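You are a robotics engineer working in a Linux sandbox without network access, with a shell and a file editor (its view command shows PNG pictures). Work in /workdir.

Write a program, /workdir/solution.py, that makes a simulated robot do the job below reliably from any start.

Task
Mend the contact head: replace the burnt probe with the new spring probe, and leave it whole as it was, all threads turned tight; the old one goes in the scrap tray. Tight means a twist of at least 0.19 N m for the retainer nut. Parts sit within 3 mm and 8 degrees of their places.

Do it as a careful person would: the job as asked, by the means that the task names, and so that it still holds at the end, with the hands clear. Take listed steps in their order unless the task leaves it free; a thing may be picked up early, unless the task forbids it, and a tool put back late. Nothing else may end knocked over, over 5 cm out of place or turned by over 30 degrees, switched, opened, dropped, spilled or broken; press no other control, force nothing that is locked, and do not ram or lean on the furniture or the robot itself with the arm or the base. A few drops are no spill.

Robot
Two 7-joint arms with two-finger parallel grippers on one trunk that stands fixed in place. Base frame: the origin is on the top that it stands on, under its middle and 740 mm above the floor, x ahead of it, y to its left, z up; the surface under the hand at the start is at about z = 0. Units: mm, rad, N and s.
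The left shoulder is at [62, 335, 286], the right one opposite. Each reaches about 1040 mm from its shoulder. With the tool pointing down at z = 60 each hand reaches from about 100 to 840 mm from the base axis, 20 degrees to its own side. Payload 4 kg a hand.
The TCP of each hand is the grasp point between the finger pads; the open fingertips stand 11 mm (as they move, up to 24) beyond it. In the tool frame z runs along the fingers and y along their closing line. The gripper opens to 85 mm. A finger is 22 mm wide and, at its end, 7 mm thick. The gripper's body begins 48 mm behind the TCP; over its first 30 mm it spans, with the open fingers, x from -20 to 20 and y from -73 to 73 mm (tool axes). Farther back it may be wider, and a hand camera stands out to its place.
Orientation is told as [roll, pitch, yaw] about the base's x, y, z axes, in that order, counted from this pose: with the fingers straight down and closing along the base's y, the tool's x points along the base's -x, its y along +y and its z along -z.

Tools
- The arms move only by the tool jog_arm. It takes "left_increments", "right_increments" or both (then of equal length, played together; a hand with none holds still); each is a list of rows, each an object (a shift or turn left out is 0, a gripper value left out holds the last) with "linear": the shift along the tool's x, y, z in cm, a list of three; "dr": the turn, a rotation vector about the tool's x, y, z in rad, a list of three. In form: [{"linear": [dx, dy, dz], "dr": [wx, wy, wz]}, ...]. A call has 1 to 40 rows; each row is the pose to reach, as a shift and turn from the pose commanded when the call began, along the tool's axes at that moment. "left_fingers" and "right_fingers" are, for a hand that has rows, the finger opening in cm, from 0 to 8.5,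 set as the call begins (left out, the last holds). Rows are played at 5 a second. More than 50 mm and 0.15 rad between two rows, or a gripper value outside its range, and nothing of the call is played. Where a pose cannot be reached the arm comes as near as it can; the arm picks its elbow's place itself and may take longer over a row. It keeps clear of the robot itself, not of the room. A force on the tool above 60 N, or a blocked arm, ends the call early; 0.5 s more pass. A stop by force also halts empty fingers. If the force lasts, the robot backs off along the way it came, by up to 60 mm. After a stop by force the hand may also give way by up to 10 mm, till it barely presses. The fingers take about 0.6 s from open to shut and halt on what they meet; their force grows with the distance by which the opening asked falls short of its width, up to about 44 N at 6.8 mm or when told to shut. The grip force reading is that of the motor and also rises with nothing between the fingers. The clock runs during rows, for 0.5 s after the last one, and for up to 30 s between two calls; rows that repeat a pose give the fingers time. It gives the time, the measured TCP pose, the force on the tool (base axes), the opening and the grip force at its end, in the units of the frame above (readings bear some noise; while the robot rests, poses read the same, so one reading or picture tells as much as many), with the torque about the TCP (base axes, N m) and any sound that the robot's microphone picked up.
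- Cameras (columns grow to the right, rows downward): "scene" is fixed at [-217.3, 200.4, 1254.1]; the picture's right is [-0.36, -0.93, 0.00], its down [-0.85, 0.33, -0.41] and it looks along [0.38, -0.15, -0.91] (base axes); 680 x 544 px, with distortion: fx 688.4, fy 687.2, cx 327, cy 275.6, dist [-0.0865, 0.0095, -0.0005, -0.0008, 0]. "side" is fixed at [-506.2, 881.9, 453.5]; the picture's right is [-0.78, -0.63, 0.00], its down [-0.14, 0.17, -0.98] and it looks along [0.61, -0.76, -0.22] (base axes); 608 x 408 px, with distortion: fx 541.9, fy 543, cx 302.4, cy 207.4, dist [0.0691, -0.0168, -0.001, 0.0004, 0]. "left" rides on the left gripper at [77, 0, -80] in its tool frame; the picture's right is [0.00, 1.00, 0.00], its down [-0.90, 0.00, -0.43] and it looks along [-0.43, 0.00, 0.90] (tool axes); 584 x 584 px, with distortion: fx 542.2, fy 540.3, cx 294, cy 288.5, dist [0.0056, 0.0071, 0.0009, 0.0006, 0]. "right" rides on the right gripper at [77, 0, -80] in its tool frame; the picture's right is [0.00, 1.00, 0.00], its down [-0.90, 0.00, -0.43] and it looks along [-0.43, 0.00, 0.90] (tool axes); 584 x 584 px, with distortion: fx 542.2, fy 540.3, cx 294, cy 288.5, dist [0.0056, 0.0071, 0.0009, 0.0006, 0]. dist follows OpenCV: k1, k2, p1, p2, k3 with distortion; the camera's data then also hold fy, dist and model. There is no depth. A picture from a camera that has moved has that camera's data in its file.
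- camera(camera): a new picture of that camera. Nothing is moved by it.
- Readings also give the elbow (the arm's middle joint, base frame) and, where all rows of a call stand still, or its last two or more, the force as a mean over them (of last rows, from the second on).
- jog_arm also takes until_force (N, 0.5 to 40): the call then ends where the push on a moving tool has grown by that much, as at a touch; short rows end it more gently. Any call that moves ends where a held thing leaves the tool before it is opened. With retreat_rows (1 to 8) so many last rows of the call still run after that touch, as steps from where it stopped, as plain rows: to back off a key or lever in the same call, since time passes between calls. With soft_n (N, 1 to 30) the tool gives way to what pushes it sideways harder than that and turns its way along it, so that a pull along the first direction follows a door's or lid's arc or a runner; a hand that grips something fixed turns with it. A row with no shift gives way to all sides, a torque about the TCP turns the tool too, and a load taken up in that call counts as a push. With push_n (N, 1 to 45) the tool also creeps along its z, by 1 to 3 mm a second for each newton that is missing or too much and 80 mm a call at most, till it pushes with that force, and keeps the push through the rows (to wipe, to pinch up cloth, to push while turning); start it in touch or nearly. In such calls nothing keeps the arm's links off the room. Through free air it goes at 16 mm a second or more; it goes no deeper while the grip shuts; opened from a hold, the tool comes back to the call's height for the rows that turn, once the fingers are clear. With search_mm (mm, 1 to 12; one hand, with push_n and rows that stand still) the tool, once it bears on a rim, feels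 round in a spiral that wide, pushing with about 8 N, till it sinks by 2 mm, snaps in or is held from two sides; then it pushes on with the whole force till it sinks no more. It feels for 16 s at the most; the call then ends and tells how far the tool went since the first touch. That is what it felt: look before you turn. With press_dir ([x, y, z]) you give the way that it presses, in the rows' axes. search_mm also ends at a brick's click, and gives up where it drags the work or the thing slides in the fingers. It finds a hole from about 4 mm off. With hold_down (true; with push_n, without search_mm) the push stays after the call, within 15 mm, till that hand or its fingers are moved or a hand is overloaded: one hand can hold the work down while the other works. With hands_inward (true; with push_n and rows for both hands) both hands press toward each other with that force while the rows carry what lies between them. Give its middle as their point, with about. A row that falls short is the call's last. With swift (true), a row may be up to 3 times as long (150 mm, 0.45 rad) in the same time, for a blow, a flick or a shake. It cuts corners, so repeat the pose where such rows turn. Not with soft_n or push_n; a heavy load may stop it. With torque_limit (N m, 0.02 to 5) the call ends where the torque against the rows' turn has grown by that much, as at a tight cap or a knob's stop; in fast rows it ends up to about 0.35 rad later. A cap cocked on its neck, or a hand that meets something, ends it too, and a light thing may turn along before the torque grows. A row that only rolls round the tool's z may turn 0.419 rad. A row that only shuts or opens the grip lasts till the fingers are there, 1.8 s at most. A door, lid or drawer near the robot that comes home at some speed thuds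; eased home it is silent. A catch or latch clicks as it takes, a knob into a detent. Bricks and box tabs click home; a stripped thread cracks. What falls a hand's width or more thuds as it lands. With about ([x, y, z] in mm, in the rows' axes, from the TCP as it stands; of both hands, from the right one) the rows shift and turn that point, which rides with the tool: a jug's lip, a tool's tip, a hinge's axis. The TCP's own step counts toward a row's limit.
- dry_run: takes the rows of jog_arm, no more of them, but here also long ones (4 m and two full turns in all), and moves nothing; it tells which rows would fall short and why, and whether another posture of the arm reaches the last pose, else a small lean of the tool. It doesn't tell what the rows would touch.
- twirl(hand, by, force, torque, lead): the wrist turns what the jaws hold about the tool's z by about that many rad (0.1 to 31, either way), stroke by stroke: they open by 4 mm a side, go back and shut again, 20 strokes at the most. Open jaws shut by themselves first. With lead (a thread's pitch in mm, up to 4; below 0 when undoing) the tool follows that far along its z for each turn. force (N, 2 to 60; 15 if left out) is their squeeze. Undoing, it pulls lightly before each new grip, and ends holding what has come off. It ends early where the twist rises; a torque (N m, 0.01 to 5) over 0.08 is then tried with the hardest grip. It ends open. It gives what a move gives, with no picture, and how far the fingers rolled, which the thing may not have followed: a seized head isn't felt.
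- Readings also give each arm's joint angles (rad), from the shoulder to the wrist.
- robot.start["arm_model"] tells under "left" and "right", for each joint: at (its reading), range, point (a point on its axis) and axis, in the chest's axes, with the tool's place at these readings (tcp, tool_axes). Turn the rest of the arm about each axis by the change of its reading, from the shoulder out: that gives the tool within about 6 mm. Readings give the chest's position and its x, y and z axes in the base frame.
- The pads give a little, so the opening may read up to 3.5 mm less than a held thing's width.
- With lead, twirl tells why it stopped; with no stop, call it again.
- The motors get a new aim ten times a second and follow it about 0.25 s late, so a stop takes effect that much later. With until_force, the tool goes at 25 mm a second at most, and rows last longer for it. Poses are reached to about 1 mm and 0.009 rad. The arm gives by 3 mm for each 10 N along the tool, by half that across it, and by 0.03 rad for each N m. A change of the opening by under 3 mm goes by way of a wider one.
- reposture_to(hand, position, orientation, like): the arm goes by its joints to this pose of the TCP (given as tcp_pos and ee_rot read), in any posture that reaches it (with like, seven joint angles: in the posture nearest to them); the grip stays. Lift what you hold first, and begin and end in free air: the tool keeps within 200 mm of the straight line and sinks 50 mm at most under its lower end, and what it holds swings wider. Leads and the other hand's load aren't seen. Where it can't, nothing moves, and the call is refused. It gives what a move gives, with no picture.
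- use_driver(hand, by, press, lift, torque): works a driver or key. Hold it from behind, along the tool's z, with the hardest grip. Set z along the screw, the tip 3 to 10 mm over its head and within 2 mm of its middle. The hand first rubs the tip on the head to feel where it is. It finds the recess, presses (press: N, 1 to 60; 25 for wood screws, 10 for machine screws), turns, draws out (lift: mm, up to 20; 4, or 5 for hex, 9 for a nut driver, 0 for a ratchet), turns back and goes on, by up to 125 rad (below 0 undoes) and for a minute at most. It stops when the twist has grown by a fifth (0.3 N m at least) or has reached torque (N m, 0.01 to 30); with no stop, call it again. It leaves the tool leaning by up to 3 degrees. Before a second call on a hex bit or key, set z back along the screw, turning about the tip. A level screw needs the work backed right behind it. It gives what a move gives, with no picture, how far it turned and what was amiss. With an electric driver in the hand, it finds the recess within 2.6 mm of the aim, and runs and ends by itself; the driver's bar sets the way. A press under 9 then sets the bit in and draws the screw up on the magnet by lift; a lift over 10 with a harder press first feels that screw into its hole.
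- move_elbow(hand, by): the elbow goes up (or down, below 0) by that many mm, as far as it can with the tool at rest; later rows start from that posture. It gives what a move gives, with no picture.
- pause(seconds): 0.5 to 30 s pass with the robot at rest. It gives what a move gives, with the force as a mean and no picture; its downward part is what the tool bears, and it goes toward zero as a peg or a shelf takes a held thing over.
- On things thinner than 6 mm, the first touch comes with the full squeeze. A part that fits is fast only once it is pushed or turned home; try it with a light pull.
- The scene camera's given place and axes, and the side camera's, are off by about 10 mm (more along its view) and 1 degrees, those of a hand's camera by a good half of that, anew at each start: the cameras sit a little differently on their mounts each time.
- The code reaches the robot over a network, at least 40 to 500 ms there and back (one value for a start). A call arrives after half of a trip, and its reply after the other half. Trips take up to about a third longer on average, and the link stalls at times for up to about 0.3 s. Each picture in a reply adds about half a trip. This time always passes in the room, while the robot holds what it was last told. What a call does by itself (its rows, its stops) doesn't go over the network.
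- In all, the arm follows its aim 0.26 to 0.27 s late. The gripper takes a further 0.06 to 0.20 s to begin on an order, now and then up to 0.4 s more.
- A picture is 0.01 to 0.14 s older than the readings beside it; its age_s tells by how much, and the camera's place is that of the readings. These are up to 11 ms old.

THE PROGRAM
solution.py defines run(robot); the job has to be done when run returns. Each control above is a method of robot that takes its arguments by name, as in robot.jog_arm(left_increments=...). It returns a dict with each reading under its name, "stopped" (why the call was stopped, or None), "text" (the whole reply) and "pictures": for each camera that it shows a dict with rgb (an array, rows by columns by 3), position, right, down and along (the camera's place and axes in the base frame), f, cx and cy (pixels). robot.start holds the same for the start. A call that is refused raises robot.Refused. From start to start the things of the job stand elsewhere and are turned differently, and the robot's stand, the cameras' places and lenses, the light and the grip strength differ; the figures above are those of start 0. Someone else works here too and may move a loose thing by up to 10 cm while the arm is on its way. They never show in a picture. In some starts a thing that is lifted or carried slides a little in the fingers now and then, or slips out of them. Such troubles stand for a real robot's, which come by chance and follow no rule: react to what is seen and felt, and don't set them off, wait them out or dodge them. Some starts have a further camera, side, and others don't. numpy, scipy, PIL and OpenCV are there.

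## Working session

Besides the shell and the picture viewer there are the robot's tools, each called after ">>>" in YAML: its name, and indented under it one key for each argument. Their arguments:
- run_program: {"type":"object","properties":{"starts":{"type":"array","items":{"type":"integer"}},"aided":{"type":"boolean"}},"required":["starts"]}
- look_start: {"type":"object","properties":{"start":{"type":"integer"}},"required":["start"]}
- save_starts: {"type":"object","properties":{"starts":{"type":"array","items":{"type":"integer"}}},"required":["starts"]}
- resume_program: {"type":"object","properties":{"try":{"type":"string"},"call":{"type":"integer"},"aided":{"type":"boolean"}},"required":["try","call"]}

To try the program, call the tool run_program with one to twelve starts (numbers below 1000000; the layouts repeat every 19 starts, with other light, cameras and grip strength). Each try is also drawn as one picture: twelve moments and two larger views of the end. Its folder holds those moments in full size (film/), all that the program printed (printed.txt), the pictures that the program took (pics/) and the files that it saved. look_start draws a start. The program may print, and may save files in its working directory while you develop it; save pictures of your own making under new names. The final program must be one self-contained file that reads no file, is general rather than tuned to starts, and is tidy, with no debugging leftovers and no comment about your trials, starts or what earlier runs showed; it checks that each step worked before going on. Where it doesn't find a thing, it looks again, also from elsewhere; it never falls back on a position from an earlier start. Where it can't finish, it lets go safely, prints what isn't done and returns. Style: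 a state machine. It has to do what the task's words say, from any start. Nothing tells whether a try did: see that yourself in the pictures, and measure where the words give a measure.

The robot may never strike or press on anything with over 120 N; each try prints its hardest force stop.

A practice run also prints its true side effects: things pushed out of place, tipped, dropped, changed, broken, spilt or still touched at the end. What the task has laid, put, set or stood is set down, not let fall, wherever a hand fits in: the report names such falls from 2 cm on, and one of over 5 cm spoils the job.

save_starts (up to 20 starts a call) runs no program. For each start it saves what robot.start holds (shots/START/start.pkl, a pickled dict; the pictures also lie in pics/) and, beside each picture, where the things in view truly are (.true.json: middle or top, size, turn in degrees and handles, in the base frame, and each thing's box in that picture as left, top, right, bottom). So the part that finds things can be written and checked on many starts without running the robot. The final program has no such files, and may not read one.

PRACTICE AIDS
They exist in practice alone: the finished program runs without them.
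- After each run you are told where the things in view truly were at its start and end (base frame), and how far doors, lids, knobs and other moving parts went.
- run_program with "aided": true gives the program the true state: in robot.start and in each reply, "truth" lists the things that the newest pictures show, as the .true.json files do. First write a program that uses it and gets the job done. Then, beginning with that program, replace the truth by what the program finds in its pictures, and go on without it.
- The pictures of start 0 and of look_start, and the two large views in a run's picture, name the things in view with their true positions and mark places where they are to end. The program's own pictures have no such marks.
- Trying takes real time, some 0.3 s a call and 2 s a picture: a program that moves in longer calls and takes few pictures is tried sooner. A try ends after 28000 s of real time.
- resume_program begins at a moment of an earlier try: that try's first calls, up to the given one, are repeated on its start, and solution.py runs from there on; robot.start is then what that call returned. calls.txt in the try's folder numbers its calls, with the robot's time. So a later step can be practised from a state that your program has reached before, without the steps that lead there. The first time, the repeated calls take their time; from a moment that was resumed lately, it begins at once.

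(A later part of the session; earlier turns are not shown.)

```bash
cd /workdir && cat src/a_base.py src/b_parts.py src/c_view.py
```

```text
"""Mend the contact head: swap its burnt probe for the new one and close it again.

Units are mm, rad and N. A pose is a 4 x 4 matrix in the base frame, whose
z = 0 is the bench top. A part's own frame has its origin in the middle of its
underside, x along its length and z up. A stance is a tool pose with a level
closing line, given as (x, y, z, heading, tilt): the heading is the side on
which the hand camera stands, and the tilt swings the fingers toward that side.
"""
import collections
import contextlib
import itertools

import cv2
import numpy as np
from scipy.optimize import least_squares
from scipy.spatial.transform import Rotation


class Trouble(Exception):
    """A step did not work. Its weight counts against the program's patience."""

    def __init__(self, reason, weight=1):
        super().__init__(reason)
        self.weight = weight


class NoWay(Trouble):
    def __init__(self):
        super().__init__('there is no clear way for the hand')


# ---------------------------------------------------------------- geometry

def frame(x=0.0, y=0.0, z=0.0, yaw=0.0, pitch=0.0, roll=0.0):
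    """The pose at (x, y, z), turned about z, then its own y, then its own x."""
    pose = np.eye(4)
    pose[:3, :3] = Rotation.from_euler('ZYX', [yaw, pitch, roll]).as_matrix()
    pose[:3, 3] = x, y, z
    return pose


def moved(pose, points):
    return np.asarray(points, float) @ pose[:3, :3].T + pose[:3, 3]


def carried(poses, points):
    """The same points moved by each of several poses."""
    return np.tensordot(poses[..., :3, :], np.c_[points, np.ones(len(points))], (-1, -1)).swapaxes(-1, -2)


def inverse(pose):
    return np.linalg.inv(pose)


def wrap(angle, period=2 * np.pi):
    return (angle + period / 2) % period - period / 2


def yaw_of(pose):
    return np.arctan2(pose[1, 0], pose[0, 0])


def length(vectors):
    return np.linalg.norm(vectors, axis=-1)


def ranked(costs, usable):
    """The indices of the usable entries, the cheapest first."""
    order = np.argsort(costs, kind='stable')
    return order[usable[order]]


def tool_poses(stances):
    """The tool's pose for each stance."""
    stances = np.asarray(stances, float)
    ch, sh = np.cos(stances[..., 3]), np.sin(stances[..., 3])
    ct, st = np.cos(stances[..., 4]), np.sin(stances[..., 4])
    poses = np.zeros(stances.shape[:-1] + (4, 4))
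    poses[..., :3, 0] = np.stack([ch * ct, sh * ct, st], -1)
    poses[..., :2, 1] = np.stack([sh, -ch], -1)
    poses[..., :3, 2] = np.stack([ch * st, sh * st, -ct], -1)
    poses[..., :3, 3] = stances[..., :3]
    poses[..., 3, 3] = 1
    return poses


def stance_of(poses):
    """The stance nearest to each tool pose."""
    return np.concatenate([poses[..., :3, 3], np.arctan2(poses[..., 0, 1:2], -poses[..., 1, 1:2]),
                           np.arctan2(poses[..., 2, 0:1], -poses[..., 2, 2:3])], -1)


def raised(stances, by):
    return np.asarray(stances, float) + np.array([0, 0, by, 0, 0])


# ---------------------------------------------------------------- the things of the job

FINGER_PLAY = 22.0   # how much wider than a part the fingers open for it


def prism(outline, bottom, top):
    return np.array([[x, y, z] for z in (bottom, top) for x, y in outline], float)


def slab(long, wide, bottom, top, chamfer=0.0):
    a, b = long / 2, wide / 2
    corner = [(a, b - chamfer), (a - chamfer, b)] if chamfer else [(a, b)]
    return prism([(x * i, y * j) for x, y in corner for i in (1, -1) for j in (1, -1)], bottom, top)


def drum(radius, bottom, top, x=0.0, y=0.0):
    angles = np.linspace(0, 2 * np.pi, 24, endpoint=False)
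    return prism(np.c_[x + radius * np.cos(angles), y + radius * np.sin(angles)], bottom, top)


def lattice(xs, ys, zs):
    return np.array(list(itertools.product(xs, ys, zs)), float)


class Shape:
    """A thing as a few convex pieces, and the colour that tells it from the bench.

    A solid is (pose, half sizes, rounding): a box that the hand has to keep clear of.
    """

    root = np.array([0, 0, 12.0])   # the solids reach this far into what they stand on

    def __init__(self, name, colour, pieces):
        self.name, self.colour, self.pieces = name, colour, pieces
        self.bounds = [(piece.min(0), piece.max(0)) for piece in pieces]
        self.corners = np.concatenate(pieces)
        self.size = np.ptp(self.corners, axis=0)
        self.middle = np.array([0, 0, self.size[2] / 2])
        self.round = abs(self.size[0] - self.size[1]) < 0.1

    def at(self, pose):
        return [moved(pose, piece) for piece in self.pieces]

    def face(self, pose):
        """The pieces that show in the shape's colour at this pose."""
        return self.pieces

    def solids(self, pose):
        return [(pose @ frame(*(low + high - self.root) / 2), (high - low + self.root) / 2, 0.0) for low, high in self.bounds]


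class Part(Shape):
    """A shape that is handled.

    tips: how far over its underside the fingers end when it stands upright.
    holds: where the pads find a hold when they close along its y, and along its z.
    leans: the (pitch, roll) in degrees at which it also rests on the bench, the easiest to set upright first.
    """

    root = np.zeros(3)

    def __init__(self, name, colour, pieces, tips, holds, leans):
        super().__init__(name, colour, pieces)
        self.tips, self.holds = tips, dict(zip((1, 2), holds))
        self.width, self.opening = self.size[1], self.size[1] + FINGER_PLAY
        self.ribs = self.corners[::3] if self.round else np.concatenate([self.corners * [k, 1, 1] for k in (1, 0.6, 0.2)])
        between = np.concatenate([np.linspace(piece[:, None], piece, 13).reshape(-1, 3) for piece in pieces])
        self.filling = between[np.unique(np.round(between * 16 / self.size.max()), axis=0, return_index=True)[1]]
        turns = [frame(pitch=pitch, roll=roll) @ frame(*-self.middle) for pitch, roll in np.radians([(0, 0), *leans])]
        self.rests = [frame(z=-moved(turn, self.corners)[:, 2].min()) @ turn for turn in turns]

    def turned(self, pose, yaw=0.0, roll=0.0):
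        """A pose turned about the part's own middle."""
        return pose @ frame(*self.middle, yaw, 0, roll) @ frame(*-self.middle)

    def likeness(self, pose, known):
        """Of the poses with the same outline as this one, the nearest to a known pose; if round, one with y level."""
        if self.round:
            return self.turned(pose, np.arctan2(pose[2, 1], pose[2, 0]))
        return max((self.turned(pose, yaw, roll) for yaw in (0, np.pi) for roll in (0, np.pi)),
                   key=lambda twin: twin[:3, 2] @ known[:3, 2] + 0.3 * twin[:3, 0] @ known[:3, 0])

    def pinched(self, grip):
        """The pose in the tool frame that closing pads make of this one, and the axis that they close along."""
        axis = 2 if abs(grip[1, 2]) > 0.7 else 1
        if self.round and axis == 1:
            grip = self.turned(grip, np.arctan2(-grip[1, 0], grip[1, 1]))
        turn = np.eye(4)
        turn[:3, :3] = Rotation.from_rotvec(np.cross(grip[:3, axis], [0, np.sign(grip[1, axis]), 0])).as_matrix()
        middle = moved(grip, self.middle)
        return frame(middle[0], 0, middle[2]) @ turn @ frame(*-middle) @ grip, axis


class Probe(Part):
    def __init__(self, name, colour):
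        super().__init__(name, colour, [drum(6, 0, 30), np.r_[drum(2.5, 30, 43), drum(1, 46, 46)]], 17.5,
                         [lattice([0], [0], range(1, 30)), lattice((-2, 2), (-2, 2), [23])], [(90, 0)])


class Nut(Part):
    """A knurled drum on a collar. Where it does not face upward it mirrors the bench, and so does not show."""

    def __init__(self):
        super().__init__('nut', 'grey', [drum(7.7, 0, 10), drum(12, 10, 23)], 9.3,
                         [lattice([0], [0], range(11, 23)), lattice(range(-6, 7, 3), range(-6, 7, 3), [11.5])],
                         [(67, 0), (90, 0), (180, 0)])
        self.top, self.underside = [drum(12, 23, 23)], [self.pieces[0], drum(12, 10, 10)]

    def face(self, pose):
        up = pose[2, :3]
        if abs(up[2]) > 0.95:
            return self.top if up[2] > 0 else self.underside
        return [piece[(piece[:, :2] @ up[:2] > -3) | (up[2] * (piece[:, 2] - piece[:, 2].mean()) > 1)]
                for piece in self.pieces]


class Tray(Shape):
    FLOOR = 4.0

    def __init__(self):
        super().__init__('scrap tray', 'orange', [slab(130, 100, 0, 30, 6)])
        self.walls = ([slab(10, 102, 0, 30) + [x, 0, 0] for x in (-61, 61)]
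                      + [slab(132, 10, 0, 30) + [0, y, 0] for y in (-46, 46)])

    def solids(self, pose):
        return ([(pose @ frame(x), np.array([4, 50, 30]), 0.0) for x in (-61, 61)]
                + [(pose @ frame(0, y), np.array([65, 4, 30]), 0.0) for y in (-46, 46)]
                + [(pose, np.array([65, 50, self.FLOOR]), 0.0)])


class Leaflet(Shape):
    """A sheet that leans back from its front edge, the local x axis, onto a leg."""

    LEAN = 0.47

    def __init__(self):
        self.sheet = frame(roll=-self.LEAN)
        super().__init__('leaflet', 'paper', [moved(self.sheet, slab(420, 1, 0, 297))])
        self.wedge = np.r_[self.corners, slab(430, 200, 0, 0) + [0, 97, 0]]

    def solids(self, pose):
        return [(pose @ self.sheet @ frame(0, 1, 148), np.array([210, 2, 149]), 0.0),
                (pose @ frame(0, 140, 80), np.array([210, 55, 80]), 0.0),
                (pose @ frame(0, 105, 10), np.array([210, 90, 10]), 0.0)]


GUARD = Part('guard', None, [np.r_[slab(146, 40, 0, 58, 3), slab(140, 34, 62, 62, 3)]], 38.0,
             [lattice(range(-70, 71, 5), [0], range(3, 59, 5)), lattice((-71, 71), range(-17, 18), [31])],
             [(90, 0), (0, 90), (0, 180)])
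RETAINER = Part('retainer', 'green', [slab(130, 24, 0, 10, 4)], 1.8,
                [lattice(range(-60, 61, 3), [0], (2, 5, 8)), lattice(range(-60, 61, 4), (-9, -3, 3, 9), [5])], [(0, 90)])
NUT = Nut()
OLD, NEW = Probe('burnt probe', 'brown'), Probe('new probe', 'brass')
TRAY = Tray()
BLOCK = Shape('spares block', 'paper', [slab(60, 44, 0, 16)])
HEAD = Shape('contact head', 'thing', [slab(208, 72, 0, 10, 6), slab(156, 52, 10, 40, 3),
                                       slab(136, 32, 40, 46, 3), slab(16, 46, 14, 30) + [0, 23, 0], drum(4, 46, 80)])
LEAFLET = Leaflet()

SOCKETS = (-52.0, -26.0, 26.0, 52.0)                                     # along the head
SEATED = [Probe('probe', 'brass') for _ in SOCKETS]
SEATS = {GUARD: 40.0, NUT: 72.0, RETAINER: 62.0, OLD: 32.0, NEW: 32.0}   # heights on the head
NUT_ON_STUD = 79.5                                                       # its height before the thread has caught
BOLTS = [drum(4.8, 11.2, 11.2, x, y) for x in (-92.0, 92.0) for y in (-24.0, 24.0)]
CONNECTOR = lattice((-4, 0, 4), (39, 41, 43), [28])                      # it stands out on one side of the head only


def with_leaflet(*shapes):
    return {shape: shape.pieces for shape in shapes} | {LEAFLET: [LEAFLET.wedge]}


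def with_shadow(pieces):
    """Pieces, and the ring of shadow that lies round their foot."""
    foot = np.array([point for point in np.concatenate(pieces) if point[2] < 15]) * [1, 1, 0]
    return [*pieces, (foot[:, None] + drum(10, 0, 3)[::4]).reshape(-1, 3)]


# For each part, the things whose colour may be taken for it, and the pieces of them to leave out of a search.
LOOKALIKES = {GUARD: {shape: with_shadow(pieces)
                      for shape, pieces in with_leaflet(HEAD, RETAINER, NUT, OLD, NEW, TRAY, BLOCK, *SEATED).items()},
              NUT: with_leaflet(HEAD, BLOCK, GUARD), RETAINER: with_leaflet(),
              OLD: with_leaflet(*SEATED) | {TRAY: TRAY.walls}, NEW: with_leaflet(*SEATED)}


# ---------------------------------------------------------------- pictures

MAT_BLUENESS = 0.16   # half the log ratio of the bench mat's blue to its red in white light


def ramp(values, zero, one):
    return np.clip((values - zero) / (one - zero), 0, 1)


def camera_pose(picture):
    pose = np.eye(4)
    pose[:3, :3] = Rotation.from_matrix(np.transpose([picture[key] for key in ('right', 'down', 'along')])).as_matrix()
    pose[:3, 3] = picture['position']
    return pose


def sample(image, pixels):
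    """The image's values at these (column, row) places; zero outside it."""
    flat = np.nan_to_num(pixels.reshape(-1, 2), nan=-9).astype(np.float32)
    padded = np.pad(flat, ((0, -len(flat) % 512), (0, 0))).reshape(-1, 512, 2)
    return cv2.remap(image, padded, None, cv2.INTER_LINEAR).ravel()[:len(flat)].reshape(pixels.shape[:-1])


def grown(mask, by):
    """A mask with its edge moved outward by so many pixels, or inward if that is below 0."""
    if by < 0:
        return np.uint8(cv2.distanceTransform(np.pad(mask, 1), cv2.DIST_L2, 5)[1:-1, 1:-1] > -by)
    return np.uint8(cv2.distanceTransform(1 - mask, cv2.DIST_L2, 5) <= by)


def finger_pieces(opening):
    """The parts of the gripper that its own camera sees, in the tool frame."""
    side, tip = opening / 2, finger_tip(opening)
    right = [prism([(x, y) for x in (-11.5, 11.5) for y in (side, side + 8)], tip - 40, tip + 1),
             np.r_[prism([(x, side + y) for x in (-12, 12) for y in (8, 13)], tip - 40, tip - 8),
                   prism([(x, side + y) for x in (-14, 14) for y in (3, 22)], tip - 50, tip - 32)],
             np.r_[prism([(x, side + y) for x in (-20, 20) for y in (3, 26)], tip - 60, tip - 38),
                   prism([(x, y) for x in (-20, 20) for y in (20, 78)], -70, tip - 70)]]
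    return right + [piece * [1, -1, 1] for piece in right]


class View:
    """A picture with its camera, and its colours as measured against the blue bench mat."""

    def __init__(self, picture, arm=None):
        self.arm = arm
        self.given = camera_pose(picture)
        self.tool, self.opening = (arm.pose.copy(), arm.width) if arm else (None, None)
        self.focal = np.array([picture['f'], picture.get('fy', picture['f'])])
        self.centre = np.array([picture['cx'], picture['cy']])
        self.distortion = picture.get('dist', [0] * 5)
        rgb = cv2.GaussianBlur(picture['rgb'].astype(np.float32), (0, 0), 0.7)
        logs = np.log(rgb + 6)
        warm = (logs[..., 0] - logs[..., 2]) / 2
        mat = warm <= max(min(-0.085, np.percentile(warm, 10) + 0.05), np.percentile(warm, 1))
        grey = np.exp(np.median(logs[mat], axis=0) + [MAT_BLUENESS, 0, -MAT_BLUENESS])
        logs = np.log(rgb + 6 * grey / grey.mean())
        red, green, blue = np.moveaxis(logs - np.median(logs[mat], axis=0), -1, 0)
        self.warm, self.verdant, self.light = np.float16([(red - blue) / 2, green - (red + blue) / 2, (red + green + blue) / 3])

    @property
    def camera(self):
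        return self.tool @ self.arm.mount if self.arm else self.given

    def colour(self, name):
        """How well each pixel matches a colour, from 0 to 1."""
        warm, verdant, light = (image.astype(np.float32) for image in (self.warm, self.verdant, self.light))
        neutral = ramp(np.abs(verdant), 0.09, 0.05) * ramp(warm, 0.4, 0.3)
        return {'bench': lambda: ramp(np.hypot(warm, verdant), 0.1, 0.04),
                'thing': lambda: ramp(warm, 0.01, 0.17),
                'grey': lambda: ramp(warm, 0.02, 0.14) * neutral * ramp(light, -1.1, -0.8),
                'paper': lambda: ramp(warm, 0.03, 0.18) * neutral * ramp(light, -0.6, -0.3),
                'green': lambda: ramp(verdant, 0.02, 0.14) * ramp(warm, 0.5, 0.38),
                'brass': lambda: ramp(verdant - 0.14 * warm, 0.0, 0.07) * ramp(warm - verdant, 0.05, 0.13),
                'brown': lambda: np.maximum(0.5 * ramp(light, -0.4, -0.8),
                                            ramp(warm, 0.17, 0.25) * ramp(verdant, 0.06, 0.01)
                                            * ramp(warm + 0.3 * light, 0.44, 0.34) * ramp(light, -0.3, -0.6)),
                'orange': lambda: ramp(warm, 0.15, 0.55) * ramp(verdant, 0.12, 0.05),
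                'dark': lambda: ramp(light, 0.2, -1.2)}[name]()

    def glass(self, shown):
        """Votes for a clear thing where the mat shows: 1 within the outline of its fine lines, below 0 on plain mat."""
        matlike = np.float32(grown(np.uint8((np.hypot(self.warm, self.verdant) < 0.12) * shown), -4))
        light = cv2.GaussianBlur(self.light.astype(np.float32), (0, 0), 0.9)
        slopes = np.dstack([cv2.Sobel(light, -1, 1, 0), cv2.Sobel(light, -1, 0, 1)]) * matlike[..., None]
        slopes -= cv2.blur(slopes, (11, 11)) / np.maximum(cv2.blur(matlike, (11, 11)), 0.01)[..., None] * matlike[..., None]
        lines = 0
        for angle in np.arange(12) * np.pi / 12:
            normal, stroke = np.float32([np.cos(angle), np.sin(angle)]), np.zeros((21, 21), np.uint8)
            cv2.line(stroke, *(np.int32(16 * (10 + side * normal[::-1] * [1, -1])) for side in (-9, 9)), 255, 1, cv2.LINE_AA, 4)
            lines = np.maximum(lines, np.abs(cv2.filter2D(slopes @ normal, -1, stroke / np.float32(stroke.sum()))))
        marked = np.uint8(lines > 3 * np.median(lines[matlike > 0])) if matlike.any() else np.uint8(matlike)
        _, blobs, stats, _ = cv2.connectedComponentsWithStats(grown(marked, 3))
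        within = np.zeros_like(marked)
        for blob in np.flatnonzero(stats[1:, cv2.CC_STAT_AREA] > 900) + 1:
            cv2.fillConvexPoly(within, cv2.convexHull(cv2.findNonZero(marked * (blobs == blob))), 1)
        return (1.5 * grown(within, -4) - 0.5) * matlike

    def pixels(self, points):
        """Where points given in the camera's frame appear; nan far outside the picture."""
        flat = points[..., :2] / np.maximum(points[..., 2:], 1)
        x, y, square = flat[..., 0], flat[..., 1], (flat ** 2).sum(-1)
        k1, k2, p1, p2, k3 = self.distortion
        near = np.minimum(square, 0.8)
        gain = 1 + near * (k1 + near * (k2 + near * k3))
        shift = np.stack([2 * p1 * x * y + p2 * (square + 2 * x * x), p1 * (square + 2 * y * y) + 2 * p2 * x * y], -1)
        return (flat * gain[..., None] + shift * (square < 0.8)[..., None]) * self.focal + self.centre

    def project(self, points):
        return self.pixels(moved(inverse(self.camera), points))

    def cover(self, pieces, margin=0):
        """A mask of what convex pieces, given in the base frame, cover in the picture."""
        mask = np.zeros(self.warm.shape, np.uint8)
        for piece in pieces:
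            points = moved(inverse(self.camera), piece)
            ahead = points[:, 2] > 20
            cuts = [a + (b - a) * (a[2] - 20) / (a[2] - b[2]) for a in points[ahead] for b in points[~ahead]]
            if ahead.any():
                corners = np.round(self.pixels(np.array([*points[ahead], *cuts]))).astype(np.int32)
                cv2.fillConvexPoly(mask, cv2.convexHull(corners), 1)
        return cv2.dilate(mask, np.ones((2 * margin + 1, 2 * margin + 1), np.uint8))

    def open_to_view(self, hiding=(), margin=3):
        """1 where neither the camera's own fingers nor the hiding pieces show."""
        fingers = [moved(self.tool, piece) for piece in finger_pieces(self.opening)] if self.arm else []
        return (1 - self.cover([*fingers, *hiding], margin)).astype(np.float32)

    def over_mat(self):
        """1 within the outline of all that shows of the bench mat."""
        mask = np.zeros(self.warm.shape, np.float32)
        mat = cv2.erode(np.uint8(self.colour('bench') * self.open_to_view() > 0.5), np.ones((9, 9)))
        return cv2.fillConvexPoly(mask, cv2.convexHull(cv2.findNonZero(mat)), 1) if mat.any() else mask
```

```bash
cd /workdir && cat src/d_fit.py src/d_sight.py src/f_space.py
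```

```text
# ---------------------------------------------------------------- finding things in pictures

def inner_points(pieces):
    """Points well inside convex pieces."""
    points = []
    for piece in pieces:
        middle = piece.mean(0)
        corners = piece[::max(1, len(piece) // 12)]
        points += [middle + (corners - middle) * share for share in (0.35, 0.75)]
    return np.concatenate(points)


def outer_points(pieces, margin):
    """Points on the bench that ring the footprint of convex pieces."""
    footprint = np.concatenate(pieces)[:, :2]
    angles = np.linspace(0, 2 * np.pi, 16, endpoint=False)
    widened = (footprint[:, None] + margin * np.c_[np.cos(angles), np.sin(angles)]).reshape(-1, 2)
    ring = cv2.convexHull(widened.astype(np.float32))[:, 0]
    ring = np.r_[ring, ring[:1]]
    way = np.r_[0, np.cumsum(length(np.diff(ring, axis=0)))]
    marks = np.linspace(0, way[-1], 24, endpoint=False)
    return np.c_[np.interp(marks, way, ring[:, 0]), np.interp(marks, way, ring[:, 1]), np.zeros(24)]


def search(views, marks, centre, radius, step, yaws, hiding=()):
    """Slide and turn a pattern over the bench; gives its best pose and score.

    Each mark is (points, colour, weight). A mark adds its weight times the mean
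    match at those of its points that are seen, less where few of them are.
    """
    border = int(max(length(points[:, :2]).max() for points, _, _ in marks) / step) + 2
    count = 2 * int(radius / step) + 1
    ticks = (np.arange(count + 2 * border) - border - count // 2) * step
    grid = np.stack(np.meshgrid(centre[0] + ticks, centre[1] + ticks, indexing='ij'), -1)
    masks = [view.open_to_view(hiding) for view in views]
    colours = {name: [view.colour(name) * mask for view, mask in zip(views, masks)]
               for name in {colour for _, colour, _ in marks}}
    layers = {}

    def layer(colour, height):
        if (colour, height) not in layers:
            points = np.concatenate([grid, np.full(grid.shape[:2] + (1,), height)], -1)
            places = [view.project(points) for view in views]
            seen = sum(sample(mask, place) for mask, place in zip(masks, places))
            match = sum(sample(image, place) for image, place in zip(colours[colour], places))
            layers[colour, height] = np.stack([match / np.maximum(seen, 1), np.minimum(seen, 1)])
        return layers[colour, height]

    best = -np.inf, None
    for yaw in yaws:
        score = 0
        for points, colour, weight in marks:
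            cells = np.round(moved(frame(yaw=yaw), points) / step).astype(int)
            match, seen = sum(layer(colour, k * step)[:, border + i:, border + j:][:, :count, :count]
                              for i, j, k in cells) / len(cells)
            score = score + weight * match / np.maximum(seen, 0.6)
        i, j = np.unravel_index(score.argmax(), score.shape)
        if score[i, j] > best[0]:
            best = score[i, j], frame(*grid[border + i, border + j], yaw=yaw)
    return best[1], best[0]


def outline(view, pieces, to_camera):
    """Points on the outline of convex pieces: in their own frame, in the picture, and the outward normals."""
    flats = [view.pixels(moved(to_camera, piece)).astype(np.float32) for piece in pieces]
    orders = [cv2.convexHull(flat, returnPoints=False)[:, 0] for flat in flats]
    points, normals = [], []
    for index, (piece, flat, order) in enumerate(zip(pieces, flats, orders)):
        following = np.roll(order, -1)
        edges = flat[following] - flat[order]
        way = np.r_[0, np.cumsum(length(edges))]
        count = int(np.clip(way[-1] / 4, 16, 160))
        marks = (np.arange(count) + 0.5) * way[-1] / count
        edge = np.searchsorted(way, marks) - 1
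        share = ((marks - way[edge]) / length(edges)[edge])[:, None]
        normal = edges[edge, ::-1] * [1, -1] / length(edges)[edge, None]
        places = flat[order[edge]] + share * edges[edge]
        others = [flats[k][orders[k]] for k in range(len(pieces)) if k != index]
        bare = [all(cv2.pointPolygonTest(hull, tuple(map(float, place)), True) < -1 for hull in others)
                for place in places]
        points.append((piece[order[edge]] * (1 - share) + piece[following[edge]] * share)[bare])
        normals.append(normal[bare])
    points = np.concatenate(points)
    return points, view.pixels(moved(to_camera, points)), np.concatenate(normals)


def edges(image, mask, places, normals, reach):
    """How far out along its normal each place has a falling edge, whether it has one, whether it is in view."""
    offsets = np.arange(-reach - 2.5, reach + 2.6, 0.5)
    profiles = sample(image, places[:, None] + offsets[:, None] * normals[:, None])
    sums = np.cumsum(np.pad(profiles, ((0, 0), (1, 0))), axis=1)
    fall = (sums[:, 5:-6] - sums[:, :-11] - sums[:, 11:] + sums[:, 6:-5]) / 5
    offsets = offsets[5:-5]
    peak = np.clip((fall * (1 - 0.4 * np.abs(offsets) / reach)).argmax(1), 1, len(offsets) - 2)
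    before, top, after = (fall[np.arange(len(fall)), peak + k] for k in (-1, 0, 1))
    offset = offsets[peak] + 0.5 * np.clip((after - before) / np.maximum(2 * (2 * top - before - after), 1e-6), -1, 1)
    shown = [sample(mask, places + normals * shift[:, None]) > 0.99 for shift in (0 * offset, offset - 3, offset + 3)]
    return offset, (top > 0.15) & np.all(shown, axis=0), shown[0]


def align(targets, to_camera, spread, reaches):
    """Fit outlines to colour edges; gives the parameters and the share of the outline that fits.

    Each target is (view, pieces, colour, mask). to_camera(parameters, view) is the
    pose of the pieces in the camera's frame. The parameters start at zero and are
    expected within their spread. Each colour may bleed over its edge by a pixel or so.
    """
    views = list({id(target[0]): target[0] for target in targets}.values())
    colours = sorted({target[2] for target in targets})
    images = {key: view.colour(key[1]) for key, view in {(id(t[0]), t[2]): t[0] for t in targets}.items()}
    count, spread = len(spread), np.r_[spread, np.full(len(colours), 0.3)]
    parameters, share = np.zeros(len(spread)), 0.0
    for reach in reaches:
        matches, expected = [], 0
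        for view, pieces, colour, mask in targets:
            points, places, normals = outline(view, pieces, to_camera(parameters[:count], view))
            offset, found, shown = edges(images[id(view), colour], mask, places, normals, reach)
            matches.append((view, count + colours.index(colour), points[found],
                            (places + normals * offset[:, None])[found], normals[found]))
            expected += shown.sum()
        if sum(len(match[2]) for match in matches) < 12:
            return parameters[:count], 0.0

        def misfit(values):
            poses = {id(view): to_camera(values[:count], view) for view in views}
            return np.concatenate([((view.pixels(moved(poses[id(view)], points)) - places) * normals).sum(1)
                                   + values[bleed] for view, bleed, points, places, normals in matches]
                                  + [values / spread])

        solution = least_squares(misfit, parameters, x_scale=spread, loss='soft_l1', f_scale=max(0.5, reach / 8),
                                 max_nfev=15)
        parameters = solution.x
        share = (np.abs(solution.fun[:-len(spread)]) < 2).sum() / max(expected, 1)
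    return parameters[:count], share


def refine(shape, pose, views, hiding=(), spread=(10, 10, 0.2), reaches=(12, 6, 3)):
    """Shift and turn a shape that rests on a level surface till it fits the pictures."""
    def placed(values):
        return frame(*pose[:2, 3] + values[:2], yaw=values[2]) @ frame(*-pose[:2, 3]) @ pose

    targets = [(view, shape.face(pose), shape.colour, view.open_to_view(hiding)) for view in views]
    values, share = align(targets, lambda values, view: inverse(view.camera) @ placed(values), spread, reaches)
    return placed(values), share


def head_marks():
    top = [(x, y, 72) for x in (-58, -40, -20, 20, 40, 58) for y in (-6, 6)]
    rim = [(x, y, 10) for x in (-98, -60, -25, 25, 60, 98) for y in (-30, 30)] + [(-98, 0, 10), (98, 0, 10)]
    ring = outer_points(HEAD.pieces[:1], 16)
    return [(np.array(top, float), 'green', 0.45), (np.array(rim, float), 'thing', 0.2),
            (ring, 'bench', 0.35), (ring, 'paper', -0.35)]


def leaflet_marks():
    face = moved(LEAFLET.sheet, [(x, 0, z) for x in np.linspace(-195, 195, 7) for z in (14, 70, 160, 270)])
    foot = moved(LEAFLET.sheet, [(x, 0, 14) for x in np.linspace(-198, 198, 15)])
    ahead = np.array([(x, -14, 0) for x in np.linspace(-198, 198, 15)] + [(x, 10, 0) for x in (-226, 226)] * 2, float)
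    return [(face, 'thing', 0.3), (face, 'bench', -0.6), (foot, 'paper', 0.4), (foot, 'bench', -0.4),
            (ahead, 'bench', 0.3), (ahead, 'paper', -0.4)]


def plain_marks(shape):
    return [(inner_points(shape.face(np.eye(4))), shape.colour, 1.0), (outer_points(shape.pieces, 9), shape.colour, -1.0)]


def calibrate(arm, head, views):
    """Fit the hand camera's mount and the head's place to views of the head from several sides.

    The head's whole outline gives a first fit, its connector tells which way
    round it is, and its bolts and its plate's edge give the fine fit.
    """
    mount, retainer = arm.mount, moved(frame(z=SEATS[RETAINER]), RETAINER.pieces[0])
    spread = [10, 10, 15, 0.02, 0.02, 0.02, 10, 10, 0.03]

    def poses(values):
        return mount @ frame(*values[:6]), head @ frame(values[6], values[7], yaw=values[8])

    def to_camera(values, view):
        new_mount, new_head = poses(values)
        return inverse(view.tool @ new_mount) @ new_head

    targets = [(view, HEAD.pieces[:2] + [retainer], 'thing', view.open_to_view(margin=12)) for view in views]
    mount, head = poses(align(targets, to_camera, spread, (40, 30, 20, 10, 5))[0])
    arm.mount, targets = mount, []
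    images = [view.colour('thing') * view.open_to_view() for view in views]
    head = max((head, head @ frame(yaw=np.pi)), key=lambda pose: sum(
        sample(image, view.project(moved(pose, CONNECTOR))).sum() for view, image in zip(views, images)))
    for view in views:
        mask = view.open_to_view([moved(head, piece) for piece in HEAD.pieces[1:] + [retainer]], 4)
        targets += [(view, HEAD.pieces[:1], 'thing', mask)] + [(view, [bolt], 'dark', mask) for bolt in BOLTS]
    values, share = align(targets, to_camera, spread, (5, 3, 2))
    arm.mount, head = poses(values)
    return head, share


class Sighting:
    """What some views say about a part that may lie anyhow within a radius of a place.

    Each pixel votes for or against belonging to it, and a pose scores the votes
    within its outlines. Pixels off the mat or of things that look like the part
    say nothing, and those of things that may hide it say little against it.
    """

    def __init__(self, part, views, centre, radius, alike, hiding):
        self.part, self.views, self.centre, self.radius = part, views, np.array(centre[:2]), radius
        around = drum(radius, 0, 150, *self.centre)
        self.cameras = [inverse(view.camera) for view in views]
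        self.random = np.random.default_rng(0)
        self.votes = []
        for view in views:
            shown = view.open_to_view(alike) * view.over_mat()
            votes = view.glass(shown) if part is GUARD else (2 * view.colour(part.colour) - 1) * shown
            votes = np.where(view.cover(hiding, 2), np.maximum(votes, -0.3), votes)
            _, blobs, stats, _ = cv2.connectedComponentsWithStats(np.uint8(votes > 0))
            largest = 4 * np.prod(np.sort(part.size)[1:]) * (view.focal[0] / view.camera[2, 3]) ** 2
            mute = (blobs > 0) & ((stats[blobs, cv2.CC_STAT_AREA] > largest) | (view.cover([around]) == 0))
            self.votes.append(np.where(mute, 0, votes))

    def tally(self, poses, images=None):
        """For each pose the sum of the votes within its outlines, and their area, both in square mm at the place."""
        faces = [self.part.face(pose) for pose in poses]
        points = np.concatenate([moved(pose, piece) for pose, face in zip(poses, faces) for piece in face])
        sums = np.zeros((len(poses), 2))
        for view, camera, votes in zip(self.views, self.cameras, images or self.votes):
            pixels = np.clip(np.round(view.pixels(moved(camera, points))), -300, 900).astype(np.int32)
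            scale = (length(moved(camera, [*self.centre, self.part.middle[2]])) / view.focal[0]) ** 2
            for index, face in enumerate(faces):
                count = sum(map(len, face))
                flat, pixels = pixels[:count], pixels[count:]
                x, y, wide, high = cv2.boundingRect(flat)
                window = votes[max(y, 0):max(y + high, 0), max(x, 0):max(x + wide, 0)]
                if window.size:
                    mask, flat = np.zeros(window.shape, np.uint8), flat - np.int32([max(x, 0), max(y, 0)])
                    for piece in face:
                        cv2.fillConvexPoly(mask, cv2.convexHull(flat[:len(piece)]), 1)
                        flat = flat[len(piece):]
                    area = cv2.countNonZero(mask) * scale
                    sums[index] += cv2.mean(window, mask)[0] * area, area
        return sums.T

    def match(self, pose):
        """From -1 to 1, how well the pixels that have a say bear out a pose."""
        votes, area = self.tally([pose])[:, 0]
        cast = self.tally([pose], [np.abs(image) for image in self.votes])[0, 0]
        return votes / max(cast, 0.5 * area, 50.0 * len(self.views))

    def guesses(self, poses):
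        """These poses, turned at random and shifted level to where a view has the part's colour."""
        poses = np.array([frame(yaw=yaw) for yaw in self.random.uniform(0, 2 * np.pi, len(poses))]) @ poses
        for view, votes, batch in zip(self.views, self.votes, np.array_split(poses, len(self.views))):
            weights = np.maximum(cv2.blur(votes, (7, 7)) - 0.2, 1e-9).astype(float).ravel()
            picks = self.random.choice(weights.size, len(batch), p=weights / weights.sum())
            flat = (np.c_[np.unravel_index(picks, votes.shape)[::-1]] - view.centre) / view.focal
            eye, rays = view.camera[:3, 3], np.c_[flat, np.ones(len(batch))] @ view.camera[:3, :3].T
            middles = batch[:, :3] @ np.r_[self.part.middle, 1]
            spots = eye + rays * ((middles[:, 2] - eye[2]) / np.minimum(rays[:, 2], -0.3))[:, None]
            batch[:, :2, 3] += spots[:, :2] - middles[:, :2]
        return poses

    def improve(self, poses, reach, solids=(), level=True):
        """The best pose that steps of up to this reach lead to from these poses, and its score.

        A level step only slides the part and turns it about the vertical. It may not sink into the solids.
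        """
        part = self.part

        def scored(poses):
            ribs = carried(poses, part.ribs)
            sunk = np.maximum(0, -1.5 - np.minimum(gaps(ribs, solids), ribs[..., 2]).min(1))
            astray = np.maximum(0, length(ribs[..., :2].mean(1) - self.centre) - self.radius)
            votes, area = self.tally(poses)
            return votes - 0.03 * (sunk + astray) * area - astray

        arms = np.array([length(np.delete(part.size, axis)) / 2.5 for axis in range(3)])
        scores = scored(poses)
        for limit in np.geomspace(reach, 0.8, 12 if level else 36):
            keep = np.argsort(-scores)[:6]
            parents = poses[self.random.choice(keep, 48)]
            steps = self.random.normal(size=(48, 6)) * limit * self.random.uniform(0.15, 1, (48, 1))
            turns = np.einsum('nij,nj->ni', parents[:, :3, :3], steps[:, 3:] / arms)
            if level:
                steps[:, 2], turns = 0, turns * [0, 0, 1]
            children = parents.copy()
            children[:, :3, :3] = Rotation.from_rotvec(turns).as_matrix() @ parents[:, :3, :3]
            children[:, :3, 3] += steps[:, :3] + (parents - children)[:, :3, :3] @ part.middle
            poses, scores = np.r_[poses[keep], children], np.r_[scores[keep], scored(children)]
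        return poses[scores.argmax()], scores.max()

    def both_ways(self, poses, solids=(), level=True):
        """Improve poses, and for a round part also its best pose turned end for end."""
        reach = self.part.size.max() / 6
        pose, score = self.improve(poses, reach, solids, level)
        if not self.part.round or abs(pose[2, 2]) > 0.95:
            return pose, score
        middle = moved(pose, self.part.middle)
        twin = frame(*middle, np.pi) @ frame(*-middle) @ pose
        return max((pose, score), self.improve(twin[None], reach, solids, level), key=lambda found: found[1])

    def at_rest(self, solids=()):
        """The best pose and score for each way in which the part can rest on the bench."""
        return [self.both_ways(self.guesses(np.array([rest] * 300)), solids) for rest in self.part.rests]

    def best_pose(self, seats, solids):
        """The pose that fits best: at rest on the bench, at one of the seats, or askew against a solid."""
        part = self.part
        solids = [(pose, half, 0.82 * rounding) for pose, half, rounding in solids]   # less the margin of the rods
        found = self.at_rest(solids) + [self.improve(seat[None], 1) for seat in seats]
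        pose, score = max(found, key=lambda item: item[1])
        score += 0.05 * abs(score)
        leaning = np.array([frame(pitch=pitch, roll=roll) @ frame(*-part.middle)
                            for pitch, roll in self.random.uniform(-np.pi / 2, np.pi / 2, (500, 2)) * [1, 1 + part.round]])
        leaning[:, 2, 3] -= carried(leaning, part.corners)[..., 2].min(1)
        perched = leaning + self.random.uniform(0, 80, (500, 1, 1)) * (frame(z=1) - np.eye(4))
        for starts in (self.guesses(leaning), self.guesses(perched), *(item[0][None] for item in found[-4:])):
            askew, better = self.both_ways(starts, solids, level=False)
            if better > score and gaps(moved(askew, part.filling), solids).min() < 5:
                pose, score = askew, better
        return pose


# ---------------------------------------------------------------- clearance

def rod(start, end, radius):
    """A solid is (pose, half sizes, rounding): this one is a capsule."""
    start, end = np.asarray(start, float), np.asarray(end, float)
    way = end - start
    pose = frame(*(start + end) / 2, np.arctan2(way[1], way[0]), np.arctan2(-way[2], length(way[:2])))
    return pose, np.array([length(way) / 2, 0, 0]), radius


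TRUNK = [rod((0, 0, 0), (0, 0, 40), 52), (frame(-25, 0, 85), np.array([100, 30, 18]), 0.0),
         rod((0, 0, 100), (-190, 0, 800), 24), (frame(-100, 0, 950), np.array([90, 140, 90]), 0.0)]
BENCH = frame(z=-500), np.array([3000, 3000, 500]), 0.0


def hull(solid):
    """A solid as a convex piece, as far as it stands over the bench."""
    pose, half, rounding = solid
    ball = np.concatenate([drum(rounding * np.cos(slope), *rounding * np.sin([-slope, slope]))[::2] for slope in (0, 0.6, 1.2)])
    corners = moved(pose, np.unique(lattice(*np.transpose([-half, half])), axis=0))
    return np.maximum(np.unique((corners[:, None] + ball).reshape(-1, 3), axis=0), [-np.inf, -np.inf, 0])


def gaps(points, solids):
    """The distance from each point to the nearest solid."""
    flat = np.reshape(points, (-1, 3))
    nearest = np.full(len(flat), np.inf)
    for first in range(0, len(flat), 20000):
        batch, least = np.ascontiguousarray(flat[first:first + 20000].T, np.float32), nearest[first:first + 20000]
        for pose, half, rounding in solids:
            axes = np.float32(pose[:3, :3].T)
            excess = np.abs(axes @ batch - axes @ np.float32(pose[:3, 3:])) - np.float32(half)[:, None]
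            gap = np.sqrt((np.maximum(excess, 0) ** 2).sum(0)) + np.minimum(excess.max(0), 0)
            np.minimum(least, gap - rounding, out=least)
    return nearest.reshape(np.shape(points)[:-1])


def finger_tip(opening):
    """How far the fingertips stand beyond the TCP."""
    return np.interp(opening, [12, 25, 40, 60, 85], [24.2, 23.9, 22.6, 19.0, 11.0])


def hand_balls(opening):
    """Balls (x, y, z, radius) that cover the hand, in the tool frame."""
    side, tip = opening / 2, finger_tip(opening)
    half = [(x, side + 3.5, tip - 3, 3.6) for x in (-8, 0, 8)] + [(x, side + 5, tip - 14, 6) for x in (-5.5, 5.5)]
    half += [(0, side + 10, tip - 29, 12), (0, side + 14, tip - 45, 19), (0, side / 2 + 32, -45, 21),
             (0, side / 4 + 46, -68, 21), (0, 18, -62, 21), (60, 26, -154, 28)]
    middle = [(0, 0, -105, 42), (0, 0, -150, 48), (0, 0, -205, 50), (0, 0, -260, 50), (0, 0, -310, 55),
              (83, 0, -103, 28), (50, 0, -105, 22), (-42, 0, -107, 26)]
    return np.array(half + [(x, -y, z, r) for x, y, z, r in half] + middle, float)


def load_balls(part, grip):
    """Balls that cover a part held at this pose in the tool frame."""
    radius = min(part.size[1:]) / 2
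    spots = [np.linspace(low + radius, high - radius, int((high - low) / radius / 1.5) + 1)
             if high - low > 2 * radius else [(low + high) / 2]
             for low, high in zip(part.corners.min(0), part.corners.max(0))]
    centres = moved(grip, list(itertools.product(*spots)))
    return np.c_[centres, np.full(len(centres), radius)]


def clearance(arm, stances, balls, solids):
    """The least gap of hand and forearm at each stance."""
    centres = carried(tool_poses(stances), balls[:, :3])
    elbow, wrist, _ = arm.links(stances)
    forearm = np.stack([wrist + (elbow - wrist) * share for share in (0.25, 0.5, 0.75, 1.0)], -2)
    return np.minimum((gaps(centres, solids) - balls[:, 3]).min(-1), (gaps(forearm, solids) - 52).min(-1))


def tip_height(tools, opening):
    """How far the fingers' lowest corner is over the bench at each tool pose."""
    return tools[..., 2, 3] + finger_tip(opening) * tools[..., 2, 2] - 11 * np.abs(tools[..., 2, 0])


def bench_gap(tools, opening):
    """The like for the whole hand, whose body is to keep farther off; far below zero unless it points down."""
    body = hand_balls(opening)
    body = body[body[:, 2] < -30]
    gap = np.minimum(tip_height(tools, opening), (carried(tools, body[:, :3])[..., 2] - body[:, 3]).min(-1) - 6)
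    return np.where((np.abs(tools[..., 2, 1]) < 0.06) & (tools[..., 2, 2] < -0.36), gap, -999)


def arm_solids(arm, moving):
    """What an arm puts in the way: its column, and when it stands by also its links."""
    solids = [rod(arm.shoulder * [1, 1, 0], arm.shoulder, 54)]
    if not moving:
        _, elbow, wrist = arm.chain(arm.joints)
        solids += [rod(arm.shoulder, elbow, 56), rod(elbow, wrist, 52), rod(wrist, arm.pose[:3, 3], 80)]
    return solids
```

```bash
cd /workdir && cat src/e_arm.py
```

```text
# ---------------------------------------------------------------- arms

READING_AXES = np.diag([-1.0, 1.0, -1.0])   # the tool's axes where its turn reads zero
WIDE_OPEN = 85.0
OVER_ALL = 330.0                            # a height of the TCP that clears all things on the bench
CROSSING = 32


class Arm:
    """One arm: its readings, its reach and its moves."""

    def __init__(self, robot, side):
        self.robot, self.side = robot, side
        start, model = robot.start, robot.start['arm_model'][side]
        chest = np.eye(4)
        chest[:3, :3] = np.transpose(start['chest axes'])
        chest[:3, 3] = start['chest position']
        self.model_joints = np.array(model['at'])
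        self.limits = np.array(model['range']).T
        self.points = moved(chest, model['point'])
        self.axes = np.array(model['axis']) @ chest[:3, :3].T
        self.axes /= length(self.axes)[:, None]
        self.model_tool = np.eye(4)
        self.model_tool[:3, :3] = np.transpose(model['tool_axes'])
        self.model_tool[:3, 3] = model['tcp']
        self.model_tool = chest @ self.model_tool
        self.shoulder = np.r_[self.points[0, :2], self.points[1, 2]]
        self.upper, self.fore, self.hand = length(np.diff(
            [*self.points[[1, 3, 5]], self.model_tool[:3, 3]], axis=0))
        self.roll_sense = np.sign(self.axes[6] @ self.model_tool[:3, 2])
        self.read(start)
        self.aim = self.pose.copy()
        self.opening = self.width
        self.home = raised(self.stance, max(0.0, 380 - self.stance[2]))
        self.mount = inverse(self.pose) @ camera_pose(start['pictures'][side])
        self.parked = False
        self.snapped = False     # whether a catch was last heard to take, rather than to let go

    def read(self, reply):
        side = self.side
        self.pose = np.eye(4)
        self.pose[:3, :3] = Rotation.from_euler('xyz', reply[side + '_ee_rot']).as_matrix() @ READING_AXES
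        self.pose[:3, 3] = reply[side + '_tcp_pos']
        self.stance = stance_of(self.pose)
        self.width = reply[side + '_width']
        self.force = np.array(reply.get(side + '_mean force', reply[side + '_force']))
        self.moment = np.array(reply[side + '_moment'])
        self.joints = np.array(reply[side + '_joint angles'])
        self.elbow = np.array(reply[side + '_elbow'])

    def call(self, control, **arguments):
        reply = getattr(self.robot, control)(**arguments)
        self.read(reply)
        heard = ' '.join(line for line in reply['text'].splitlines() if line.startswith('heard'))
        if 'snap' in heard or 'pop' in heard:
            self.snapped = heard.rfind('snap') > heard.rfind('pop')
        return reply

    def mishap(self, stop):
        return Trouble(f'the {self.side} arm was stopped: {stop}', weight=1 if 'left the tool' in stop else 4)

    def settle(self):
        self.call('pause', seconds=0.5)

    def twirl(self, **options):
        """Turn what is between the fingers; gives the reply's text."""
        reply = self.call('twirl', hand=self.side, **options)
        self.aim = self.pose.copy()
        return reply['text']

    def look(self):
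        self.settle()
        return View(self.robot.camera(camera=self.side)['pictures'][self.side], self)

    # Reach

    def links(self, stances):
        """Elbow and wrist for each stance with the elbow up, and whether the arm gets there."""
        poses = tool_poses(stances)
        along = poses[..., :3, 2]
        wrist = poses[..., :3, 3] - self.hand * along
        span = wrist - self.shoulder
        reach, radius = length(span), np.maximum(length(span[..., :2]), 1)
        cosine = (self.upper ** 2 + reach ** 2 - self.fore ** 2) / (2 * self.upper * reach)
        rise = np.arctan2(span[..., 2], radius) + np.arccos(np.clip(cosine, -1, 1))
        elbow = self.shoulder + self.upper * np.concatenate(
            [span[..., :2] * (np.cos(rise) / radius)[..., None], np.sin(rise)[..., None]], -1)
        forearm = np.einsum('...i,...ij->...j', wrist - elbow, poses[..., :3, :3]) / self.fore
        bend = np.arccos(np.clip(forearm[..., 2], -1, 1))
        roll = np.arctan2(forearm[..., 1], forearm[..., 0])
        slack = np.minimum.reduce([(reach - 256) / 100, (722 - reach) / 100, (radius - 180) / 100,
                                   (length(poses[..., :2, 3] - self.shoulder[:2]) - 150) / 100,
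                                   1.92 - bend, bend - 0.3, 2.5 - np.abs(roll)])
        return elbow, wrist, slack

    def azimuth(self, points):
        points = np.asarray(points)
        return np.arctan2(points[..., 1] - self.shoulder[1], points[..., 0] - self.shoulder[0])

    def chain(self, joints):
        """The tool's pose, the elbow and the wrist at these joint angles."""
        poses = [np.eye(4)]
        for point, axis, turn in zip(self.points, self.axes, joints - self.model_joints):
            step = np.eye(4)
            step[:3, :3] = Rotation.from_rotvec(axis * turn).as_matrix()
            step[:3, 3] = point - step[:3, :3] @ point
            poses.append(poses[-1] @ step)
        return poses[7] @ self.model_tool, moved(poses[3], self.points[3]), moved(poses[5], self.points[5])

    def posture(self, stance):
        """Joint angles that reach a stance with the elbow up."""
        goal, azimuth = tool_poses(stance), self.azimuth(stance)

        def misfit(joints):
            error = inverse(goal) @ self.chain(joints)[0]
            return np.r_[error[:3, 3], 300 * Rotation.from_matrix(error[:3, :3]).as_rotvec(), 30 * joints[2]]

        guess = [azimuth * self.axes[0, 2], 0.3, 0, 1.6, 0, 1.3, -self.roll_sense * wrap(stance[3] - azimuth)]
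        return least_squares(misfit, np.clip(guess, *(0.95 * self.limits)), bounds=self.limits).x

    def routes(self, goal):
        """Ways to a stance in batches, the shortest first: up, across by way of a third place, down.

        Each way is a list of stances from over the aim to the goal; the first CROSSING of them lead across.
        """
        ends = np.array([stance_of(self.aim), goal])
        rolled = -self.roll_sense * self.joints[6]
        twists = ends[:, 3] - self.azimuth(ends)
        ends[:, 3] = rolled + wrap(twists[0] - rolled), wrap(twists[1])
        heights, detours = np.arange(ends[:, 2].min(), max(OVER_ALL, ends[:, 2].min() + 1), 25), range(-240, 241, 60)
        knots = []
        for height, x, y, share in itertools.product(heights, detours, detours, (0.5, 0.0, 1.0)):
            first, last = np.maximum(ends, [-np.inf, -np.inf, height, -np.inf, -np.inf])
            between = first + (last - first) * [0.5, 0.5, 0.5, share, share] + [x, y, 0, 0, 0]
            knots.append([ends[0], first, between, last, ends[1]])
        knots = np.array(knots)
        knots = knots[np.argsort(length(np.diff(knots, axis=1) * [1, 1, 1, 30, 30]).sum(1), kind='stable')]
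        for batch in np.array_split(knots, len(knots) // 60):
            ways = np.concatenate([np.linspace(batch[:, k], batch[:, k + 1], count, axis=1)
                                   for k, count in ((1, CROSSING // 2), (2, CROSSING // 2), (3, 8))], axis=1)
            ways[..., 3] += self.azimuth(ways)
            yield ways

    def can_follow(self, ways):
        """Whether each way is in reach and does not swing round while the upper arm stands upright."""
        elbow, wrist, slack = self.links(ways)
        outward = wrist[..., :2] - self.shoulder[:2]
        lean = ((elbow[..., :2] - self.shoulder[:2]) * outward).sum(-1) / length(outward) / self.upper
        swing = (np.abs(wrap(np.diff(self.azimuth(wrist)))) * (lean[:, 1:] < 0.15)).sum(1)
        return (swing < 0.25) & (slack.min(1) > min(0.0, self.links(stance_of(self.aim))[2] - 0.03))

    # Moves

    def rows(self, poses):
        steps = inverse(self.aim) @ np.asarray(poses)
        return [{'linear': (step[:3, 3] / 10).tolist(),
                 'dr': Rotation.from_matrix(step[:3, :3]).as_rotvec().tolist()} for step in steps]

    def play(self, poses, opening=None, **stops):
        """Play tool poses as rows, as far as they are in reach; if a stop that was asked for ends them, gives it."""
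        for first in range(0, len(poses), 40):
            batch, options = poses[first:first + 40], dict(stops)
            if opening is not None:
                self.opening = opening
                options[self.side + '_fingers'] = opening / 10
            reply = self.call('jog_arm', **{self.side + '_increments': self.rows(batch)}, **options)
            if reply['stopped']:
                self.aim = self.pose.copy()
                if not stops or 'left the tool' in reply['stopped']:
                    raise self.mishap(reply['stopped'])
                return reply['stopped']
            if 'out of reach' in reply['text']:
                self.aim = self.pose.copy()
                break
            self.aim = np.array(batch[-1])
        return ''

    def follow(self, legs, step=40.0, **options):
        """Go along lists of stances in rows of about this length, pausing at the end of each."""
        poses = []
        for leg in legs:
            leg = np.array(leg, float)
            leg[:, 3] = np.unwrap(leg[:, 3])
            change = np.diff(leg, axis=0)
            effort = np.r_[0, np.cumsum(np.maximum(length(change[:, :3]) / step, length(change[:, 3:]) / 0.13))]
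            if effort[-1] > 1e-3:
                marks = np.linspace(0, effort[-1], int(effort[-1]) + 2)
                rows = np.transpose([np.interp(marks, effort, column) for column in leg.T])
                poses += [*tool_poses(rows[1:]), *tool_poses(leg[[-1, -1]])]
        return self.play(poses or [tool_poses(legs[-1][-1])], **options)

    def line(self, goal, step=40.0, **options):
        return self.follow([[stance_of(self.aim), goal]], step, **options)

    def lift(self, by, step=40.0, **options):
        return self.line(raised(stance_of(self.aim), by), step, **options)

    def feel_down(self, height, force=4.0, step=1.5):
        """Sink to this height of the TCP; gives whether something stopped the tool on the way."""
        goal, unloaded = stance_of(self.aim), self.force[2]
        step, goal[2] = max(step, (goal[2] - height) / 36), height
        touched = self.line(goal, step, until_force=force) or self.force[2] > unloaded + force + 1
        if touched:
            self.settle()
            self.aim = tool_poses(np.r_[goal[:2], self.stance[2], goal[3:]])
        return touched

    def feel_for(self, height, below):
        """Sink till the tool is stopped, which is due at this height of the TCP; gives whether it was."""
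        return self.feel_down(height + 12, 4, 5) or self.feel_down(height - below, 3)

    def trim(self, goal):
        """Correct what a move in free air has left of its way to a stance."""
        for _ in range(4):
            self.settle()
            error = self.stance - goal
            if length(error[:2]) < 0.8 and abs(error[2]) < 1.2 and length(wrap(error[3:])) < 0.012:
                return
            if length(wrap(error[3:])) >= 0.012:
                self.aim = self.pose.copy()
            self.aim[:3, 3] = self.stance[:3]
            self.line(goal, 10)
        self.settle()
        if length(self.stance[:3] - goal[:3]) > 3:
            raise Trouble(f'the {self.side} arm does not reach its goal')

    def fingers(self, opening):
        self.play([self.aim], opening)
        self.settle()

    def keep_elbow_up(self):
        if abs(self.joints[2]) > 0.45:
            self.call('move_elbow', hand=self.side, by=200)

    def unwind(self):
        """Roll the wrist back from the end of its range, where twirling leaves it."""
        back = self.roll_sense * (np.clip(self.joints[6], -1.2, 1.2) - self.joints[6])
        self.play([self.aim @ frame(yaw=turn) for turn in np.linspace(0, back, 16)])
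        self.keep_elbow_up()

    def reposture(self, pose, joints):
        """Go to a pose by the joints; gives whether the arm found a way."""
        turn = Rotation.from_matrix(pose[:3, :3] @ READING_AXES).as_euler('xyz')
        try:
            reply = self.call('reposture_to', hand=self.side, position=pose[:3, 3].tolist(),
                              orientation=turn.tolist(), like=np.asarray(joints).tolist())
        except self.robot.Refused:
            return False
        self.aim = np.array(self.pose if reply['stopped'] else pose)
        if reply['stopped']:
            raise self.mishap(reply['stopped'])
        return True

    def rise(self, height=OVER_ALL):
        """Go up to a height: straight as far as the arm reaches, and then slanting toward its shoulder."""
        for slant in (0, 0.8):
            stance = stance_of(self.aim)
            azimuth, rest = self.azimuth(stance), height - stance[2]
            if rest > 1:
                self.line(stance + rest * np.array([-slant * np.cos(azimuth), -slant * np.sin(azimuth), 1, 0, 0]))

    def is_at(self, stance):
        return length(self.stance[:3] - stance[:3]) < 8 and length(wrap(self.stance[3:] - stance[3:])) < 0.06

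    def park(self):
        """Hold the hand high over the way from the shoulder to where it stood."""
        if not self.parked:
            self.rise()
            joints = np.array([self.azimuth(self.home) * self.axes[0, 2], 0, 0, 0.4, 0, 1.9, self.joints[6]])
            self.parked = self.reposture(self.chain(joints)[0], joints)

    def ready(self):
        """Bring the hand over its starting place with the elbow up and the wrist in mid range."""
        self.rise()
        stance = np.r_[self.home[:3], self.azimuth(self.home), 0]
        if not self.reposture(tool_poses(stance), self.posture(stance)) and self.parked:
            raise Trouble(f'the {self.side} arm finds no way down to the bench')
        self.parked = False
```

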